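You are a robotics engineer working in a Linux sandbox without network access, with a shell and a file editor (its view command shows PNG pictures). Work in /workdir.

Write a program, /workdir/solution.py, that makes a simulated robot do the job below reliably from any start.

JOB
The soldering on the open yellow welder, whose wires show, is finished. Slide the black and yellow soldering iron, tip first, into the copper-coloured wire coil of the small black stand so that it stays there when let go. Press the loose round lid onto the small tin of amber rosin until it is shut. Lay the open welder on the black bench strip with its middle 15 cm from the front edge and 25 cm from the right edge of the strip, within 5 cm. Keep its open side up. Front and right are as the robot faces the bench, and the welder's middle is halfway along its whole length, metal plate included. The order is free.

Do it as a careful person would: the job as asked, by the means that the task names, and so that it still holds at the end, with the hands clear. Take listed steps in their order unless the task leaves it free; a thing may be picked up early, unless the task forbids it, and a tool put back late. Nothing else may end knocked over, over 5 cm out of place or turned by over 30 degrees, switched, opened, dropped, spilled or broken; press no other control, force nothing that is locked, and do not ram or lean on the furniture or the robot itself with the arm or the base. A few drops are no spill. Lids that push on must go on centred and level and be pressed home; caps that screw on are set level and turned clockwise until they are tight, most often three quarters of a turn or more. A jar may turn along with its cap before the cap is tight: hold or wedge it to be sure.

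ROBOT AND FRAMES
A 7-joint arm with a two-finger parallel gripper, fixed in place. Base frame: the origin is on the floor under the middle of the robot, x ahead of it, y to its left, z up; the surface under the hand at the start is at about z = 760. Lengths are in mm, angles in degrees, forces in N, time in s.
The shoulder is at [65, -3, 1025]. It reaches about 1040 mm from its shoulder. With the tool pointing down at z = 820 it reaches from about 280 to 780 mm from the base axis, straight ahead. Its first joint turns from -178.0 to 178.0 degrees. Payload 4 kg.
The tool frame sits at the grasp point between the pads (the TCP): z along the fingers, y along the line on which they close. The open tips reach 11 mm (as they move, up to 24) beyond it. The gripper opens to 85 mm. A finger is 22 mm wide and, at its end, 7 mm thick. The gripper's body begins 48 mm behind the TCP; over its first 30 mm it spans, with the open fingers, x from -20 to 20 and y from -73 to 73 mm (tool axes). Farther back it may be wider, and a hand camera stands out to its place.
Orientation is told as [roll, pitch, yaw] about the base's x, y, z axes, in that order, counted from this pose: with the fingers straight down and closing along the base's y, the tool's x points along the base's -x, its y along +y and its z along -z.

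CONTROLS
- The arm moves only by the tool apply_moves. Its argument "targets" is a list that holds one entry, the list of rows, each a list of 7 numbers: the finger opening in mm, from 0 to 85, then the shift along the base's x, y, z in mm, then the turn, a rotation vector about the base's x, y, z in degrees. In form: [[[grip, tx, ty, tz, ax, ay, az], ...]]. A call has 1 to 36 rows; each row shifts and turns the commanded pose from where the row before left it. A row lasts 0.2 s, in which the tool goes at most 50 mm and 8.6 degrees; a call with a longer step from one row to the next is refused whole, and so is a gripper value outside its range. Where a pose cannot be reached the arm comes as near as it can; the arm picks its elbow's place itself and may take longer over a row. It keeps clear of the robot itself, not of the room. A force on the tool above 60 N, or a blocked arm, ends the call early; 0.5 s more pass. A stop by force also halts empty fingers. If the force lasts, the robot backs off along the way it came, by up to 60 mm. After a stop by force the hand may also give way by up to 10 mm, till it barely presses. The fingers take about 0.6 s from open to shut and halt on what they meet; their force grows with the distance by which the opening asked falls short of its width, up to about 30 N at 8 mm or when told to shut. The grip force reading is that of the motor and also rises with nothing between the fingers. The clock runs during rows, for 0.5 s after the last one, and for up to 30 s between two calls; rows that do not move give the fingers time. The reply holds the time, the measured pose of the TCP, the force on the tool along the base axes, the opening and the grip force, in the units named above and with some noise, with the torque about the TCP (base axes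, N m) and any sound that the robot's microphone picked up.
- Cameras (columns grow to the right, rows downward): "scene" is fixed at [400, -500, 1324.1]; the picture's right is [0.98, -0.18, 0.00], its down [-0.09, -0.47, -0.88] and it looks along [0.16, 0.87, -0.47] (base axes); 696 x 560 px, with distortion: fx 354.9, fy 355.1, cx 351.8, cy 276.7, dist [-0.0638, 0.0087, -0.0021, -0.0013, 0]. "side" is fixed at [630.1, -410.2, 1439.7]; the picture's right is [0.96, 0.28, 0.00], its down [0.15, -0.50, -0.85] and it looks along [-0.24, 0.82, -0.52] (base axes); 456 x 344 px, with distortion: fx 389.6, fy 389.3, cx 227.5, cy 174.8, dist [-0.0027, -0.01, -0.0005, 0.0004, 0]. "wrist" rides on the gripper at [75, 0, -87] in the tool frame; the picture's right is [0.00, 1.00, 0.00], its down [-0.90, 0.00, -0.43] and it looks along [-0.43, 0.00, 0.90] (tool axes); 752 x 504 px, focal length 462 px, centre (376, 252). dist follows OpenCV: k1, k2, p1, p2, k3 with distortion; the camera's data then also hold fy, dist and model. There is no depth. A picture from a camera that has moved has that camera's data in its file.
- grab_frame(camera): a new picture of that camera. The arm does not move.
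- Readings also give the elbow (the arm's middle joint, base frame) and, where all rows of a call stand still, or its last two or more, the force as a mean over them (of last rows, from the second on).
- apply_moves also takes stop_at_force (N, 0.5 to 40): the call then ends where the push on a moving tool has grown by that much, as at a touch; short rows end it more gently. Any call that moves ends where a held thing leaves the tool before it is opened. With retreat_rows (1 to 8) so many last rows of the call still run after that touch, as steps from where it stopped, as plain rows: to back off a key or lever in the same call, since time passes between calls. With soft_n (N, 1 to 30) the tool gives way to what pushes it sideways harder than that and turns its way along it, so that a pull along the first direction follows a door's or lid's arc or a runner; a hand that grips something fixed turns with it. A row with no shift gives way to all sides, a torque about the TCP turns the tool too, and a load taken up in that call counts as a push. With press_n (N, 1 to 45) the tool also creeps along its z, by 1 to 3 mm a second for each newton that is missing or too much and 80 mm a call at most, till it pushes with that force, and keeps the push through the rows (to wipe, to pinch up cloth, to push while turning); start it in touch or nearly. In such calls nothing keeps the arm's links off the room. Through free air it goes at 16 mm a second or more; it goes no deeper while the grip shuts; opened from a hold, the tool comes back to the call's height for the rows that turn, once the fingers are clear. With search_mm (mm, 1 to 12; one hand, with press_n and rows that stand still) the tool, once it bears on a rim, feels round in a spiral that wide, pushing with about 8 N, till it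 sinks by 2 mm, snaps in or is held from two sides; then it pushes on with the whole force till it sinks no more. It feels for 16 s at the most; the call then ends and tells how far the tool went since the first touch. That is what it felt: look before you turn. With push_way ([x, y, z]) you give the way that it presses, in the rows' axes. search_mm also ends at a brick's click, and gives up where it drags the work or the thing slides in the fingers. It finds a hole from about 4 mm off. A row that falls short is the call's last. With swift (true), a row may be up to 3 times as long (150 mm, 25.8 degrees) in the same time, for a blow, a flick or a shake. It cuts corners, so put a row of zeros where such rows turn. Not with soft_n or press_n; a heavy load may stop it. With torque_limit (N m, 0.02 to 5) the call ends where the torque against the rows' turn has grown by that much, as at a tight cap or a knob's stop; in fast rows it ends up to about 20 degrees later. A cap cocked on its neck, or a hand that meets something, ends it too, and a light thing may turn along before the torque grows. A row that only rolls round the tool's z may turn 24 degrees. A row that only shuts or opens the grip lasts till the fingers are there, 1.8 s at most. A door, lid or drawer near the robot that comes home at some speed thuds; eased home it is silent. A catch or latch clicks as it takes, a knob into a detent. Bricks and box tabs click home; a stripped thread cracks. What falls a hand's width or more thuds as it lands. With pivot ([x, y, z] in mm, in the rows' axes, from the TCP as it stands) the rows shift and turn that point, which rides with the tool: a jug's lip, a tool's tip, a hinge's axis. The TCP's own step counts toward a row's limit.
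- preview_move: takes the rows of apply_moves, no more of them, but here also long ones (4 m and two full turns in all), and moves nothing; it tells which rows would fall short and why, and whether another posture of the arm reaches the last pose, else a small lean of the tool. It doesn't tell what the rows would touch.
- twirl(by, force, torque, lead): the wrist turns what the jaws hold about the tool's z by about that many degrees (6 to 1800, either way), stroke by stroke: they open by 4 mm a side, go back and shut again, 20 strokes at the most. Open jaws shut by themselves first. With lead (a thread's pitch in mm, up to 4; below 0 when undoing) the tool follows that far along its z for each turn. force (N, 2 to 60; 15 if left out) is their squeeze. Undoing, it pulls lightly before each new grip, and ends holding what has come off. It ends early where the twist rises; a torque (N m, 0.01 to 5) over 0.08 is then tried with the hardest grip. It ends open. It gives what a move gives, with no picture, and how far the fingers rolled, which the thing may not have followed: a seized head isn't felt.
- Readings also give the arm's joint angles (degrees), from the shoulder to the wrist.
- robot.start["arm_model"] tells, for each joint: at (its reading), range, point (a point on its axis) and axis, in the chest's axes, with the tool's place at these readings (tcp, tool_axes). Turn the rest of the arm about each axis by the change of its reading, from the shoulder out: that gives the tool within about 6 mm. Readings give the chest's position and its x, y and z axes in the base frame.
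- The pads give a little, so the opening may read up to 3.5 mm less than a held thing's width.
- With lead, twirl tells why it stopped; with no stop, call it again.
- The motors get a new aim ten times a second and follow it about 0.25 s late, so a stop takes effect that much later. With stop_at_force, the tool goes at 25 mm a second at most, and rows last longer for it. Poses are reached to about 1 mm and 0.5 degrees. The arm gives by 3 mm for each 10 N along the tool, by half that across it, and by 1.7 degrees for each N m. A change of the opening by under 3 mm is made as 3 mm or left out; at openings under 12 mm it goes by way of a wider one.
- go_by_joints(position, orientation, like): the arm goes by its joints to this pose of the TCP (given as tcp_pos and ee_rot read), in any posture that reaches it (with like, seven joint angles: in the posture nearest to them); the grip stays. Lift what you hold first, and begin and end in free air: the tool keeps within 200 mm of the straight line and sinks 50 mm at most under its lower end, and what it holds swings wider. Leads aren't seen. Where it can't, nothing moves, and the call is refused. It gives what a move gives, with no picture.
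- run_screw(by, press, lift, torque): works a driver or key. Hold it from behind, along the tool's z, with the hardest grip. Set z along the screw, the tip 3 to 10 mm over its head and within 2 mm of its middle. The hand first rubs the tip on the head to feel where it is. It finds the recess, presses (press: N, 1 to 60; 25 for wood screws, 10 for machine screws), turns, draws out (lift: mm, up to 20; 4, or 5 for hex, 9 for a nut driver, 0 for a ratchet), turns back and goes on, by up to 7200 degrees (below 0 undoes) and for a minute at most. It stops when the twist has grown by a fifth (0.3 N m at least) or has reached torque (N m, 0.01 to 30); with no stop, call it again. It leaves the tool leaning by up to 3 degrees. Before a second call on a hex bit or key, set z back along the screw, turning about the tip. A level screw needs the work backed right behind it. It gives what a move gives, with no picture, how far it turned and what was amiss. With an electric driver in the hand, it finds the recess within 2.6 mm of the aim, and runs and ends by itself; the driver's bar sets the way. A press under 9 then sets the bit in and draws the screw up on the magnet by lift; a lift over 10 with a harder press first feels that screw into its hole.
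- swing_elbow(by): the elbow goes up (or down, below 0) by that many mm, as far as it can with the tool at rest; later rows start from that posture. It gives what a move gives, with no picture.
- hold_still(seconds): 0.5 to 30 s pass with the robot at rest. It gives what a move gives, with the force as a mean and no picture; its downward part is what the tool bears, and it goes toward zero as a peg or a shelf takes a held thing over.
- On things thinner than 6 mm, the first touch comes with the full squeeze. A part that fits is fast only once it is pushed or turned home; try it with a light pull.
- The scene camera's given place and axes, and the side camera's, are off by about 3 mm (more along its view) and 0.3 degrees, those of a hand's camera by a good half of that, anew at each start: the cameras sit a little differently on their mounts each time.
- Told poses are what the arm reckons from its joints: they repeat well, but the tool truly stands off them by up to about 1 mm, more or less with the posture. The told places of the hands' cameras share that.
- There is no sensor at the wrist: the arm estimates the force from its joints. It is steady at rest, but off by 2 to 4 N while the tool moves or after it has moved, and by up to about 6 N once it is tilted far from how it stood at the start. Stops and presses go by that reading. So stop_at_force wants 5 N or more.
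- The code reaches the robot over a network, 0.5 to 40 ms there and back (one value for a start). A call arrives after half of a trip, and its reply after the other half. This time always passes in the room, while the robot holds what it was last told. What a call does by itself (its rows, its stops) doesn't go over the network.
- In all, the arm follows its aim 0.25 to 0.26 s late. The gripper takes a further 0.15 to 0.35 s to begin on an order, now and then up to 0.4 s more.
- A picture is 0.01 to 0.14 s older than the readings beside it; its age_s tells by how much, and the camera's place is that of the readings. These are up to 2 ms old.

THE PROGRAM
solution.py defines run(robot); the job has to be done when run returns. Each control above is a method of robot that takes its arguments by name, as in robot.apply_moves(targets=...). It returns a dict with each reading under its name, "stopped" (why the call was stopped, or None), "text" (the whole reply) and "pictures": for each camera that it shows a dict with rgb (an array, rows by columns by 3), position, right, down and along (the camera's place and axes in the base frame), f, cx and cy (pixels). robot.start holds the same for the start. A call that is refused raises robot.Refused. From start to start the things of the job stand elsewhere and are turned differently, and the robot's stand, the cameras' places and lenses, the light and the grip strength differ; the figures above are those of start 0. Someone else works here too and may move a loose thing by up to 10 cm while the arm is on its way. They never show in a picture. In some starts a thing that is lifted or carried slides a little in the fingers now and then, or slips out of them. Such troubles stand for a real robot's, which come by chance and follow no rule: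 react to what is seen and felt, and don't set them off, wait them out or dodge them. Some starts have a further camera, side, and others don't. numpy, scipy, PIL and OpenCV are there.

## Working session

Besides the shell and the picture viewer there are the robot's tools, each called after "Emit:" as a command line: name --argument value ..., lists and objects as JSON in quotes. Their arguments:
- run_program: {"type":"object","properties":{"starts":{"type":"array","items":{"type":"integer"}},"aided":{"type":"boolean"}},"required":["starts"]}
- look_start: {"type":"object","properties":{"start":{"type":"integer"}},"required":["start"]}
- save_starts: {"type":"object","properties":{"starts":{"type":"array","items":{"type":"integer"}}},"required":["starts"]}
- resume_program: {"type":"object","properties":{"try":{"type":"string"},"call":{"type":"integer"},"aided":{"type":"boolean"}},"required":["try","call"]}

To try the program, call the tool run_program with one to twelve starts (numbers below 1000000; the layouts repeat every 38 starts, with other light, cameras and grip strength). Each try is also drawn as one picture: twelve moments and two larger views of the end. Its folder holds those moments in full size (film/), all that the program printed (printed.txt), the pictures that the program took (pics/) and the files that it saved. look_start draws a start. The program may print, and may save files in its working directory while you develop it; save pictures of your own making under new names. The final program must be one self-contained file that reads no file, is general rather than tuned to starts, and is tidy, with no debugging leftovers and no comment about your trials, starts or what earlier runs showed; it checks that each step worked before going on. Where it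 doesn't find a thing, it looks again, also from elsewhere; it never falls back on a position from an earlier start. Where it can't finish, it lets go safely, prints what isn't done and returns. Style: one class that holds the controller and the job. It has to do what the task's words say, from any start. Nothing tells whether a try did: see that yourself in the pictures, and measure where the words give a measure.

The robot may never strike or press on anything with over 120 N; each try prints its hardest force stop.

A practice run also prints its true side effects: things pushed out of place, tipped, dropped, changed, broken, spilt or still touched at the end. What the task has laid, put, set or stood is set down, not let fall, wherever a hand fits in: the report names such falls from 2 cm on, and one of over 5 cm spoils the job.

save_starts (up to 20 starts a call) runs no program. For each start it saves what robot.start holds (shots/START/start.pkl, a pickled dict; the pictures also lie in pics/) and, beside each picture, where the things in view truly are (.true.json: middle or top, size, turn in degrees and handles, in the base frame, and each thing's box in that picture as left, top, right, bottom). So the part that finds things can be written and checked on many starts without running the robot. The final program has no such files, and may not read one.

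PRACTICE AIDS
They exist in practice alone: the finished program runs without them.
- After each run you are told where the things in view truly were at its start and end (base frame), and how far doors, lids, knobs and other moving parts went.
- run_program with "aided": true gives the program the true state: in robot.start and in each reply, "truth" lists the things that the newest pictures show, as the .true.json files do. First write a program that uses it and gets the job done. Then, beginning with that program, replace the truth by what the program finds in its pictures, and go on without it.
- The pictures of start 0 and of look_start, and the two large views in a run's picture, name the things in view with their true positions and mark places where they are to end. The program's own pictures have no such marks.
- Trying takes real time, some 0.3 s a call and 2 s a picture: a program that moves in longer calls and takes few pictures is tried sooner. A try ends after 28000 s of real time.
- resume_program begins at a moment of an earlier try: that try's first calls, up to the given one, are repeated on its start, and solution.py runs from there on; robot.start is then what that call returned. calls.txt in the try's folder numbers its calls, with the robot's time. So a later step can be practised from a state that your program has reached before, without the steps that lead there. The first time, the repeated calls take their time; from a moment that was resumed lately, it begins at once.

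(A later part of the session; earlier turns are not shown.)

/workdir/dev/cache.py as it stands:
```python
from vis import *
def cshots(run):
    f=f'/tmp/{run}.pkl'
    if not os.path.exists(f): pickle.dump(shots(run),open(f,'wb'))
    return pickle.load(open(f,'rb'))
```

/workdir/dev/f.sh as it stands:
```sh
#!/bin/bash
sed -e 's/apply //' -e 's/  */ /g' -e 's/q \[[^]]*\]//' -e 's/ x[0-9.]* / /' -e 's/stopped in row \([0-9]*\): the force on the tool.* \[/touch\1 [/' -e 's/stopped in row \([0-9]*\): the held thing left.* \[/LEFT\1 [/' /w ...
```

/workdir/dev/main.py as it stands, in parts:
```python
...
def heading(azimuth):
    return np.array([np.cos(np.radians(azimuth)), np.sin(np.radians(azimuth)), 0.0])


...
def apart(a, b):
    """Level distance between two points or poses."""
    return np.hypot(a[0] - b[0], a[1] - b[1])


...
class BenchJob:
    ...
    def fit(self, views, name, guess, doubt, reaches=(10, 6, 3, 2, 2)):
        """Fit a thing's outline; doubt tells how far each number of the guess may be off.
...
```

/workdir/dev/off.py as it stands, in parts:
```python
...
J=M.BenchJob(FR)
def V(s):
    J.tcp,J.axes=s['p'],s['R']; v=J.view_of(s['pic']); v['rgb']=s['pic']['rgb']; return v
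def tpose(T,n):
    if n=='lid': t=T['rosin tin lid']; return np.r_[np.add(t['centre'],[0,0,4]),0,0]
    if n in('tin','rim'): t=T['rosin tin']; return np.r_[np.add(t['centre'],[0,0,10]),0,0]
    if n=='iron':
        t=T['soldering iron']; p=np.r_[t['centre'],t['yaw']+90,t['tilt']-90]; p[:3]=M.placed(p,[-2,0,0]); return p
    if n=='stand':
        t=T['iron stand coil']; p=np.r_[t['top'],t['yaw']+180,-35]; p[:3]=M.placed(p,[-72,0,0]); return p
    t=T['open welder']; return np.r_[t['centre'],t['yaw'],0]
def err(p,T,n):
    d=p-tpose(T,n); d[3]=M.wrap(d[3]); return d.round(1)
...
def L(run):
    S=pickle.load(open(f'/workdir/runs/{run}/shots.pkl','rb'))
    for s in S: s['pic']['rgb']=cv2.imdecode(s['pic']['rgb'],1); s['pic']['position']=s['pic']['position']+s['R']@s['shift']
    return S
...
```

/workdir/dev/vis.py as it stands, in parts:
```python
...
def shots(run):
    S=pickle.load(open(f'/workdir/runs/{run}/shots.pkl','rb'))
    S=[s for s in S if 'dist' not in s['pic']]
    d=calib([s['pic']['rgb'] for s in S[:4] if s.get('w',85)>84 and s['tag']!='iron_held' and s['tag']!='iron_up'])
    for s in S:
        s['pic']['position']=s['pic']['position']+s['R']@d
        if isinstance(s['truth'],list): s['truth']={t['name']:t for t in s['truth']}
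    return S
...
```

Emit:
run_program --starts '[60,61,62,63,64,65,66,67,68,69]' --aided true

```text
start 60: the program ran to its end; ended at 340 s after 223 calls; force stops 0; side effects: none; picture: runs/028_start60/film.png
truly, at the start (base frame, mm): soldering iron middle [426.0, 254.0, 773.0], turned 54.0 degrees; iron stand coil top [283.0, 495.0, 795.0], turned -136.0 degrees; rosin tin middle [123.0, 390.0, 770.0], turned 6.0 degrees; open welder middle [611.0, 294.0, 786.0], turned -34.0 degrees; black bench strip top [152.0, 491.0, 760.0], turned -45.0 degrees; iron stand middle [261.0, 474.0, 804.0], turned -45.0 degrees; short screw middle [449.0, 442.0, 762.0], turned -25.0 degrees; long-nose pliers middle [481.0, 529.0, 766.0], turned 10.0 degrees; pliers handle middle [452.0, 551.0, 766.0], turned to 0.0 degrees (shut 0.0, open 28.0); iron cord middle [678.0, 502.0, 1037.0]; short screw middle [550.0, 467.0, 762.0], turned -49.0 degrees; housing screw middle [567.0, 457.0, 762.0], turned 42.0 degrees; housing screw middle [578.0, 441.0, 762.0], turned 85.0 degrees; solder wire middle [625.0, 396.0, 761.0], turned -45.0 degrees; heater plate middle [287.0, 629.0, 771.0], turned -47.0 degrees; short screw middle [614.0, 447.0, 762.0], turned -28.0 degrees
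truly, at the end (base frame, mm): soldering iron middle [229.0, 443.0, 840.0], turned -49.0 degrees; iron stand coil top [283.0, 495.0, 795.0], turned -136.0 degrees; rosin tin middle [104.0, 379.0, 770.0], turned 16.0 degrees; open welder middle [467.0, 185.0, 786.0], turned -34.0 degrees; black bench strip top [152.0, 491.0, 760.0], turned -45.0 degrees; cord tail middle [710.0, 197.0, 766.0]; strain relief middle [765.0, 192.0, 768.0], turned -6.0 degrees; iron stand middle [261.0, 474.0, 804.0], turned -45.0 degrees; long-nose pliers middle [481.0, 529.0, 766.0], turned 10.0 degrees; rosin tin lid middle [104.0, 379.0, 779.0], turned -48.0 degrees; long bolt middle [799.0, 223.0, 763.0], turned 64.0 degrees; iron cord middle [537.0, 559.0, 1053.0]
truly, parts that move: pliers handle turns from 0 (shut) to 28 (open) degrees: 0 at the start, 0 to 0 on the way, -0 at the end; driver socket switch turns from -12 (shut) to 12 (open) degrees: 12 at the start, 12 to 12 on the way, 12 at the end
plan {'lid': 4, 'iron': 6, 'welder': 2} ['iron']
Setback: the lid slipped out of the fingers.
Setback while letting go: the arm met something.
Setback: the iron has been moved.
Setback: the iron slipped out of the fingers.
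Setback: the iron slipped out of the fingers.
Setback: the iron had to be laid down for a better grip.
Setback: the welder is off its place.
Done: the tin is shut, the iron is in its stand and the welder is in its place.
t 339.6 calls 223 pics 52 cpu 13

start 61: the program ran to its end; ended at 248 s after 175 calls; force stops 0; side effects: none; picture: runs/028_start61/film.png
truly, at the start (base frame, mm): soldering iron middle [462.0, 290.0, 773.0], turned 54.0 degrees; iron stand coil top [318.0, 530.0, 795.0], turned -136.0 degrees; rosin tin middle [149.0, 475.0, 770.0], turned -139.0 degrees; open welder middle [646.0, 330.0, 786.0], turned -34.0 degrees; black bench strip top [187.0, 527.0, 760.0], turned -45.0 degrees; iron stand middle [297.0, 509.0, 804.0], turned -45.0 degrees; short screw middle [484.0, 478.0, 762.0], turned -25.0 degrees; long-nose pliers middle [516.0, 564.0, 766.0], turned 10.0 degrees; pliers handle middle [488.0, 587.0, 766.0], turned to 0.0 degrees (shut 0.0, open 28.0); heater plate middle [322.0, 664.0, 771.0], turned -47.0 degrees; short screw middle [585.0, 503.0, 762.0], turned -49.0 degrees; housing screw middle [602.0, 492.0, 762.0], turned 42.0 degrees
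truly, at the end (base frame, mm): soldering iron middle [265.0, 478.0, 840.0], turned -55.0 degrees; iron stand coil top [318.0, 530.0, 795.0], turned -136.0 degrees; rosin tin middle [136.0, 477.0, 770.0], turned -135.0 degrees; open welder middle [504.0, 221.0, 786.0], turned -34.0 degrees; black bench strip top [187.0, 527.0, 760.0], turned -45.0 degrees; stripped cord end middle [690.0, 242.0, 763.0], turned 162.0 degrees; cord tail middle [745.0, 233.0, 766.0]; strain relief middle [800.0, 227.0, 768.0], turned -6.0 degrees; iron stand middle [297.0, 509.0, 804.0], turned -45.0 degrees; long-nose pliers middle [516.0, 564.0, 766.0], turned 10.0 degrees; iron cord middle [568.0, 594.0, 1043.0]; long bolt middle [834.0, 259.0, 763.0], turned 64.0 degrees
truly, parts that move: pliers handle turns from 0 (shut) to 28 (open) degrees: 0 at the start, 0 to 0 on the way, 0 at the end
plan {'lid': 6, 'iron': 7, 'welder': 3} ['stand']
Setback: the iron slipped out of the fingers.
Setback: the iron had to be laid down for a better grip.
Done: the tin is shut, the iron is in its stand and the welder is in its place.
t 248.0 calls 175 pics 44 cpu 12

start 62: the program ran to its end; ended at 353 s after 247 calls; force stops 0; side effects: none; picture: runs/028_start62/film.png
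truly, at the start (base frame, mm): soldering iron middle [426.0, 254.0, 773.0], turned 54.0 degrees; iron stand coil top [283.0, 494.0, 795.0], turned -136.0 degrees; rosin tin middle [293.0, 385.0, 770.0], turned -41.0 degrees; open welder middle [611.0, 294.0, 786.0], turned -34.0 degrees; black bench strip top [152.0, 491.0, 760.0], turned -45.0 degrees; short screw middle [449.0, 442.0, 762.0], turned -25.0 degrees; iron cord middle [679.0, 502.0, 1037.0]; iron stand middle [262.0, 474.0, 804.0], turned -45.0 degrees; long-nose pliers middle [481.0, 529.0, 766.0], turned 10.0 degrees; short screw middle [550.0, 467.0, 762.0], turned -49.0 degrees; housing screw middle [578.0, 441.0, 762.0], turned 85.0 degrees; housing screw middle [567.0, 457.0, 762.0], turned 42.0 degrees; solder wire middle [625.0, 395.0, 761.0], turned -45.0 degrees; pliers handle middle [453.0, 551.0, 766.0], turned to 0.0 degrees (shut 0.0, open 28.0); short screw middle [615.0, 447.0, 762.0], turned -28.0 degrees; stripped cord end middle [655.0, 206.0, 763.0], turned 162.0 degrees
truly, at the end (base frame, mm): soldering iron middle [230.0, 443.0, 840.0], turned -50.0 degrees; iron stand coil top [283.0, 495.0, 795.0], turned -136.0 degrees; rosin tin middle [291.0, 398.0, 770.0], turned -29.0 degrees; open welder middle [472.0, 186.0, 786.0], turned -34.0 degrees; black bench strip top [152.0, 491.0, 760.0], turned -45.0 degrees; rosin tin lid middle [291.0, 398.0, 779.0], turned -31.0 degrees; cord tail middle [710.0, 197.0, 766.0]; strain relief middle [765.0, 192.0, 768.0], turned -6.0 degrees; iron stand middle [262.0, 474.0, 804.0], turned -45.0 degrees; long-nose pliers middle [481.0, 529.0, 766.0], turned 10.0 degrees; iron cord middle [538.0, 561.0, 1051.0]; long bolt middle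 [767.0, 349.0, 763.0], turned -105.0 degrees; long bolt middle [772.0, 335.0, 763.0], turned 74.0 degrees
truly, parts that move: pliers handle turns from 0 (shut) to 28 (open) degrees: 0 at the start, 0 to 0 on the way, -0 at the end; driver bit turns from 0 (shut) to 360 (open) degrees: -0 at the start, -0 to -0 on the way, -0 at the end
plan {'lid': 2, 'iron': 5, 'welder': 2} ['welder']
Setback: the lid slipped out of the fingers.
Setback: the iron slipped out of the fingers.
Setback: the iron had to be laid down for a better grip.
Setback: the welder has been moved.
Setback: the welder is off its place.
Done: the tin is shut, the iron is in its stand and the welder is in its place.
t 353.4 calls 247 pics 59 cpu 17

start 63: the program ran to its end; ended at 400 s after 276 calls; force stops 0; side effects: none; picture: runs/028_start63/film.png
truly, at the start (base frame, mm): soldering iron middle [481.0, -172.0, 773.0], turned 9.0 degrees; iron stand coil top [550.0, 99.0, 795.0], turned 179.0 degrees; rosin tin middle [349.0, 418.0, 770.0], turned -154.0 degrees; open welder middle [640.0, -274.0, 786.0], turned -79.0 degrees; black bench strip top [455.0, 190.0, 760.0], turned -90.0 degrees; stripped cord end middle [609.0, -368.0, 763.0], turned 117.0 degrees; cord tail middle [641.0, -413.0, 766.0]
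truly, at the end (base frame, mm): soldering iron middle [477.0, 100.0, 840.0], turned -102.0 degrees; iron stand coil top [551.0, 100.0, 795.0], turned 180.0 degrees; rosin tin middle [364.0, 417.0, 770.0], turned -154.0 degrees; open welder middle [461.0, -253.0, 786.0], turned -79.0 degrees; black bench strip top [455.0, 190.0, 760.0], turned -90.0 degrees; cord tail middle [641.0, -413.0, 766.0]; strain relief middle [676.0, -455.0, 768.0], turned -51.0 degrees; iron stand middle [521.0, 100.0, 804.0], turned -89.0 degrees; long-nose pliers middle [714.0, -17.0, 766.0], turned -35.0 degrees; iron cord middle [753.0, -5.0, 998.0]
truly, parts that move: pliers handle turns from 0 (shut) to 28 (open) degrees: 0 at the start, 0 to 0 on the way, 0 at the end
plan {'lid': 4, 'iron': 8, 'welder': 1} ['lid']
Setback: the lid has been moved.
Setback: the lid slipped out of the fingers.
Setback while letting go: the arm met something.
Setback: the iron has been moved.
Setback: the iron has been moved.
Setback: the iron slipped out of the fingers.
Setback: the iron had to be laid down for a better grip.
Done: the tin is shut, the iron is in its stand and the welder is in its place.
t 399.9 calls 276 pics 64 cpu 22

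start 64: the program ran to its end; ended at 353 s after 234 calls; force stops 0; side effects: none; picture: runs/028_start64/film.png
truly, at the start (base frame, mm): soldering iron middle [497.0, 325.0, 773.0], turned 54.0 degrees; iron stand coil top [354.0, 565.0, 795.0], turned -136.0 degrees; rosin tin middle [241.0, 441.0, 770.0], turned 109.0 degrees; open welder middle [681.0, 365.0, 786.0], turned -34.0 degrees; black bench strip top [223.0, 562.0, 760.0], turned -45.0 degrees
truly, at the end (base frame, mm): soldering iron middle [300.0, 514.0, 840.0], turned -50.0 degrees; iron stand coil top [354.0, 566.0, 795.0], turned -136.0 degrees; rosin tin middle [243.0, 447.0, 770.0], turned 111.0 degrees; open welder middle [542.0, 256.0, 786.0], turned -33.0 degrees; black bench strip top [223.0, 562.0, 760.0], turned -45.0 degrees; stripped cord end middle [726.0, 277.0, 763.0], turned 162.0 degrees; cord tail middle [781.0, 268.0, 766.0]; solder wire middle [696.0, 466.0, 761.0], turned -45.0 degrees; rosin tin lid middle [243.0, 447.0, 779.0], turned -64.0 degrees; strain relief middle [835.0, 263.0, 768.0], turned -6.0 degrees; iron stand middle [332.0, 545.0, 804.0], turned -45.0 degrees; long-nose pliers middle [552.0, 600.0, 766.0], turned 10.0 degrees; long bolt middle [869.0, 294.0, 763.0], turned 64.0 degrees; iron cord middle [610.0, 629.0, 1055.0]; long bolt middle [821.0, 439.0, 763.0], turned -154.0 degrees; long bolt middle [837.0, 420.0, 763.0], turned -105.0 degrees
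truly, parts that move: pliers handle turns from 0 (shut) to 28 (open) degrees: 0 at the start, 0 to 0 on the way, -0 at the end
plan {'lid': 6, 'iron': 10, 'welder': 2} ['welder']
Setback: the iron has been moved.
Setback: the iron has been moved.
Setback: the iron has been moved.
Setback: the iron has been moved.
Setback: the iron has been moved.
Setback: the hand cannot get at the welder.
Setback: the welder is off its place.
Done: the tin is shut, the iron is in its stand and the welder is in its place.
t 353.4 calls 234 pics 58 cpu 18

start 65: the program ran to its end; ended at 276 s after 206 calls; force stops 0; side effects: none; picture: runs/028_start65/film.png
truly, at the start (base frame, mm): soldering iron middle [531.0, -122.0, 773.0], turned 9.0 degrees; iron stand coil top [600.0, 149.0, 795.0], turned 179.0 degrees; rosin tin middle [571.0, 457.0, 770.0], turned 159.0 degrees; open welder middle [690.0, -224.0, 786.0], turned -79.0 degrees; black bench strip top [505.0, 240.0, 760.0], turned -90.0 degrees; stripped cord end middle [659.0, -317.0, 763.0], turned 117.0 degrees
truly, at the end (base frame, mm): soldering iron middle [526.0, 151.0, 840.0], turned -94.0 degrees; iron stand coil top [600.0, 150.0, 795.0], turned 179.0 degrees; rosin tin middle [576.0, 462.0, 770.0], turned 161.0 degrees; open welder middle [509.0, -199.0, 786.0], turned -79.0 degrees; black bench strip top [505.0, 240.0, 760.0], turned -90.0 degrees; cord tail middle [691.0, -363.0, 766.0]; strain relief middle [726.0, -405.0, 768.0], turned -51.0 degrees; iron stand middle [570.0, 150.0, 804.0], turned -90.0 degrees; long-nose pliers middle [764.0, 34.0, 766.0], turned -35.0 degrees; iron cord middle [826.0, 12.0, 1054.0]
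truly, parts that move: pliers handle turns from 0 (shut) to 28 (open) degrees: 0 at the start, 0 to 0 on the way, 0 at the end; driver bit turns from 0 (shut) to 360 (open) degrees: -0 at the start, -0 to -0 on the way, -0 at the end
plan {'lid': 3, 'iron': 10, 'welder': 3} ['lid']
Setback: the lid has been moved.
Setback: the lid slipped out of the fingers.
Setback: the iron does not sit in the coil.
Done: the tin is shut, the iron is in its stand and the welder is in its place.
t 275.8 calls 206 pics 49 cpu 12

start 66: the program ran to its end; ended at 1040 s after 723 calls; force stops 0; side effects: rosin was pushed out of place; picture: runs/028_start66/film.png
truly, at the start (base frame, mm): soldering iron middle [426.0, 254.0, 773.0], turned 54.0 degrees; iron stand coil top [283.0, 495.0, 795.0], turned -136.0 degrees; rosin tin middle [108.0, 472.0, 770.0], turned -100.0 degrees; open welder middle [611.0, 294.0, 786.0], turned -34.0 degrees; black bench strip top [152.0, 491.0, 760.0], turned -45.0 degrees; iron stand middle [261.0, 474.0, 804.0], turned -45.0 degrees; short screw middle [449.0, 442.0, 762.0], turned -25.0 degrees; heater plate middle [287.0, 629.0, 771.0], turned -47.0 degrees; long-nose pliers middle [481.0, 529.0, 766.0], turned 10.0 degrees; pliers handle middle [452.0, 551.0, 766.0], turned to 0.0 degrees (shut 0.0, open 28.0); rosin tin lid middle [21.0, 544.0, 764.0], turned -45.0 degrees; heater plate middle [348.0, 665.0, 771.0], turned -45.0 degrees; short screw middle [550.0, 467.0, 762.0], turned -49.0 degrees; housing screw middle [567.0, 457.0, 762.0], turned 42.0 degrees; housing screw middle [578.0, 441.0, 762.0], turned 85.0 degrees; iron cord middle [678.0, 502.0, 1037.0]
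truly, at the end (base frame, mm): soldering iron middle [383.0, 287.0, 773.0], turned 40.0 degrees; iron stand coil top [283.0, 495.0, 795.0], turned -136.0 degrees; rosin tin middle [135.0, 600.0, 770.0], turned -108.0 degrees; open welder middle [491.0, 180.0, 786.0], turned -77.0 degrees; black bench strip top [152.0, 491.0, 760.0], turned -45.0 degrees; cord tail middle [710.0, 197.0, 766.0]; short screw middle [449.0, 442.0, 762.0], turned -25.0 degrees; strain relief middle [765.0, 192.0, 768.0], turned -6.0 degrees; iron stand middle [261.0, 474.0, 804.0], turned -45.0 degrees; long-nose pliers middle [481.0, 529.0, 766.0], turned 10.0 degrees; long bolt middle [767.0, 331.0, 763.0], turned 68.0 degrees; long bolt middle [807.0, 256.0, 763.0], turned -122.0 degrees; long bolt middle [765.0, 350.0, 763.0], turned -109.0 degrees; iron cord middle [651.0, 516.0, 1028.0]
truly, parts that move: pliers handle turns from 0 (shut) to 28 (open) degrees: 0 at the start, 0 to 0 on the way, -0 at the end; driver socket switch turns from -12 (shut) to 12 (open) degrees: 12 at the start, 12 to 12 on the way, 12 at the end; driver bit turns from 0 (shut) to 360 (open) degrees: -0 at the start, -0 to -0 on the way, -0 at the end
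plan {'lid': 2, 'iron': 5, 'welder': 2} ['tin']
Setback: the lid slipped out of the fingers.
Setback: a finger came down on something at the lid.
Setback: a finger came down on something at the lid.
Setback: a finger came down on something at the lid.
Setback: the fingers missed the lid.
Setback: a pose was out of reach.
Setback: the lid does not go over the rim.
Setback: the lid does not go over the rim.
Setback: the lid does not go over the rim.
Setback: the lid has slid in the fingers.
Setback: the iron has been moved.
Setback: the iron has been moved.
Setback: the iron has been moved.
Setback: the iron has been moved.
Setback: the iron has been moved.
Setback: the iron has been moved.
Setback: the iron has been moved.
Setback: the iron has been moved.
Setback: the iron has been moved.
Setback: the iron has been moved.
Setback: the welder slipped out of the fingers.
Setback: the lid does not go over the rim.
Setback: the lid has slid in the fingers.
Setback: the lid does not go over the rim.
Setback: the iron had to be laid down for a better grip.
Setback: the iron has been moved.
Setback: the iron had to be laid down for a better grip.
Not done: the rosin tin is not shut.
Not done: the soldering iron is not in its stand.
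t 1039.6 calls 723 pics 133 cpu 34

start 67: the program ran to its end; ended at 235 s after 174 calls; force stops 0; side effects: none; picture: runs/028_start67/film.png
truly, at the start (base frame, mm): soldering iron middle [426.0, 325.0, 773.0], turned 54.0 degrees; iron stand coil top [283.0, 565.0, 795.0], turned -136.0 degrees; rosin tin middle [141.0, 554.0, 770.0], turned -150.0 degrees; open welder middle [611.0, 365.0, 786.0], turned -34.0 degrees; black bench strip top [152.0, 562.0, 760.0], turned -45.0 degrees; rosin tin lid middle [21.0, 615.0, 764.0], turned -45.0 degrees; iron stand middle [261.0, 545.0, 804.0], turned -45.0 degrees
truly, at the end (base frame, mm): soldering iron middle [230.0, 514.0, 840.0], turned -53.0 degrees; iron stand coil top [283.0, 566.0, 795.0], turned -136.0 degrees; rosin tin middle [131.0, 568.0, 770.0], turned -149.0 degrees; open welder middle [470.0, 258.0, 786.0], turned -34.0 degrees; black bench strip top [152.0, 562.0, 760.0], turned -45.0 degrees; stripped cord end middle [655.0, 277.0, 763.0], turned 162.0 degrees; cord tail middle [710.0, 268.0, 766.0]; solder wire middle [625.0, 466.0, 761.0], turned -45.0 degrees; housing screw middle [578.0, 512.0, 762.0], turned 85.0 degrees; housing screw middle [567.0, 527.0, 762.0], turned 42.0 degrees; strain relief middle [765.0, 263.0, 768.0], turned -6.0 degrees; short screw middle [549.0, 538.0, 762.0], turned -48.0 degrees; iron stand middle [261.0, 545.0, 804.0], turned -45.0 degrees; long-nose pliers middle [481.0, 600.0, 766.0], turned 10.0 degrees; long bolt middle [799.0, 294.0, 763.0], turned 64.0 degrees; iron cord middle [535.0, 632.0, 1048.0]
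truly, parts that move: pliers handle turns from 0 (shut) to 28 (open) degrees: 0 at the start, 0 to 0 on the way, 0 at the end
plan {'lid': 4, 'iron': 5, 'welder': 3} ['welder']
Setback: the lid slipped out of the fingers.
Setback while letting go: the arm met something.
Setback: the iron slipped out of the fingers.
Setback: the iron slipped out of the fingers.
Setback: the welder has been moved.
Done: the tin is shut, the iron is in its stand and the welder is in its place.
t 235.4 calls 174 pics 43 cpu 11

start 68: the program ran to its end; ended at 326 s after 251 calls; force stops 0; side effects: rosin/cap on the floor; picture: runs/028_start68/film.png
truly, at the start (base frame, mm): soldering iron middle [462.0, 290.0, 773.0], turned 54.0 degrees; iron stand coil top [318.0, 530.0, 795.0], turned -136.0 degrees; rosin tin middle [133.0, 475.0, 770.0], turned -4.0 degrees; open welder middle [646.0, 330.0, 786.0], turned -34.0 degrees; black bench strip top [187.0, 527.0, 760.0], turned -45.0 degrees; iron stand middle [297.0, 509.0, 804.0], turned -45.0 degrees; short screw middle [484.0, 478.0, 762.0], turned -25.0 degrees; long-nose pliers middle [516.0, 564.0, 766.0], turned 10.0 degrees; heater plate middle [322.0, 664.0, 771.0], turned -47.0 degrees; rosin tin lid middle [56.0, 580.0, 764.0], turned -45.0 degrees; pliers handle middle [488.0, 587.0, 766.0], turned to 0.0 degrees (shut 0.0, open 28.0); short screw middle [585.0, 503.0, 762.0], turned -49.0 degrees; heater plate middle [384.0, 700.0, 771.0], turned -45.0 degrees
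truly, at the end (base frame, mm): soldering iron middle [267.0, 478.0, 840.0], turned -54.0 degrees; iron stand coil top [317.0, 533.0, 795.0], turned -133.0 degrees; rosin tin middle [133.0, 475.0, 770.0], turned -4.0 degrees; open welder middle [503.0, 223.0, 786.0], turned -34.0 degrees; black bench strip top [187.0, 527.0, 760.0], turned -45.0 degrees; stripped cord end middle [690.0, 242.0, 763.0], turned 162.0 degrees; cord tail middle [745.0, 233.0, 766.0]; solder wire middle [660.0, 431.0, 761.0], turned -45.0 degrees; strain relief middle [800.0, 227.0, 768.0], turned -6.0 degrees; iron stand middle [297.0, 511.0, 804.0], turned -42.0 degrees; long-nose pliers middle [516.0, 564.0, 766.0], turned 10.0 degrees; iron cord middle [539.0, 600.0, 1003.0]; long bolt middle [834.0, 259.0, 763.0], turned 64.0 degrees; long bolt middle [786.0, 404.0, 763.0], turned -154.0 degrees; pliers handle middle [488.0, 587.0, 766.0], turned to -0.0 degrees (shut 0.0, open 28.0); long bolt middle [802.0, 385.0, 763.0], turned -104.0 degrees
truly, parts that move: pliers handle turns from 0 (shut) to 28 (open) degrees: 0 at the start, 0 to 0 on the way, -0 at the end
plan {'lid': 3, 'iron': 8, 'welder': 3} ['tin']
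Setback: the lid slipped out of the fingers.
Setback: a pose was out of reach.
Setback: a pose was out of reach.
Setback: a pose was out of reach.
Setback: a pose was out of reach.
Setback: a pose was out of reach.
Setback: a pose was out of reach.
Setback: a pose was out of reach.
Setback: a pose was out of reach.
Setback: a pose was out of reach.
Setback: the iron slipped out of the fingers.
Setback: the iron had to be laid down for a better grip.
Setback: the iron slipped out of the fingers.
Setback: the iron slipped out of the fingers.
Setback: a pose was out of reach.
Setback: a pose was out of reach.
Setback: a pose was out of reach.
Not done: the rosin tin is not shut.
t 325.7 calls 251 pics 59 cpu 20

start 69: the program ran to its end; ended at 302 s after 239 calls; force stops 0; side effects: nut tipped; picture: runs/028_start69/film.png
truly, at the start (base frame, mm): soldering iron middle [497.0, 325.0, 773.0], turned 54.0 degrees; iron stand coil top [354.0, 565.0, 795.0], turned -136.0 degrees; rosin tin middle [189.0, 708.0, 770.0], turned -103.0 degrees; open welder middle [681.0, 365.0, 786.0], turned -34.0 degrees; black bench strip top [223.0, 562.0, 760.0], turned -45.0 degrees
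truly, at the end (base frame, mm): soldering iron middle [477.0, 283.0, 773.0], turned -108.0 degrees; iron stand coil top [354.0, 565.0, 795.0], turned -136.0 degrees; rosin tin middle [189.0, 713.0, 770.0], turned -104.0 degrees; open welder middle [570.0, 256.0, 799.0], turned -74.0 degrees; black bench strip top [223.0, 562.0, 760.0], turned -45.0 degrees; cord tail middle [781.0, 268.0, 766.0]; short screw middle [519.0, 513.0, 762.0], turned -25.0 degrees; strain relief middle [835.0, 263.0, 768.0], turned -6.0 degrees; iron cord middle [647.0, 599.0, 993.0]; iron stand middle [332.0, 545.0, 804.0], turned -45.0 degrees; long-nose pliers middle [552.0, 600.0, 766.0], turned 10.0 degrees; long bolt middle [842.0, 406.0, 763.0], turned 73.0 degrees; driver bit middle [926.0, 202.0, 778.0], turned to -0.0 degrees (shut 0.0, open 360.0)
truly, parts that move: pliers handle turns from 0 (shut) to 28 (open) degrees: 0 at the start, 0 to 0 on the way, -0 at the end; driver bit turns from 0 (shut) to 360 (open) degrees: -0 at the start, -0 to -0 on the way, -0 at the end
plan {'lid': 6, 'iron': 9, 'welder': 1} ['stand']
Setback: the lid lies askew.
Setback: the stand keeps moving.
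Setback: a pose was out of reach.
Setback: a pose was out of reach.
Setback: a pose was out of reach.
Setback: a pose was out of reach.
Setback: a pose was out of reach.
Setback: a pose was out of reach.
Setback: a pose was out of reach.
Setback: a pose was out of reach.
Setback: a pose was out of reach.
Setback: the welder slipped out of the fingers.
Setback: the welder is off its place.
Setback: the hand cannot get at the welder.
Setback: the hand cannot get at the welder.
Setback: the hand cannot get at the welder.
Setback: the hand cannot get at the welder.
Setback: the hand cannot get at the welder.
Setback: the hand cannot get at the welder.
Setback: the hand cannot get at the welder.
Setback: the hand cannot get at the welder.
Setback: a pose was out of reach.
Setback: a pose was out of reach.
Setback: a pose was out of reach.
Setback: the hand cannot get at the welder.
Setback: the hand cannot get at the welder.
Setback: the hand cannot get at the welder.
Not done: the soldering iron is not in its stand.
Not done: the open welder is not in its place.
t 301.8 calls 239 pics 57 cpu 13
```

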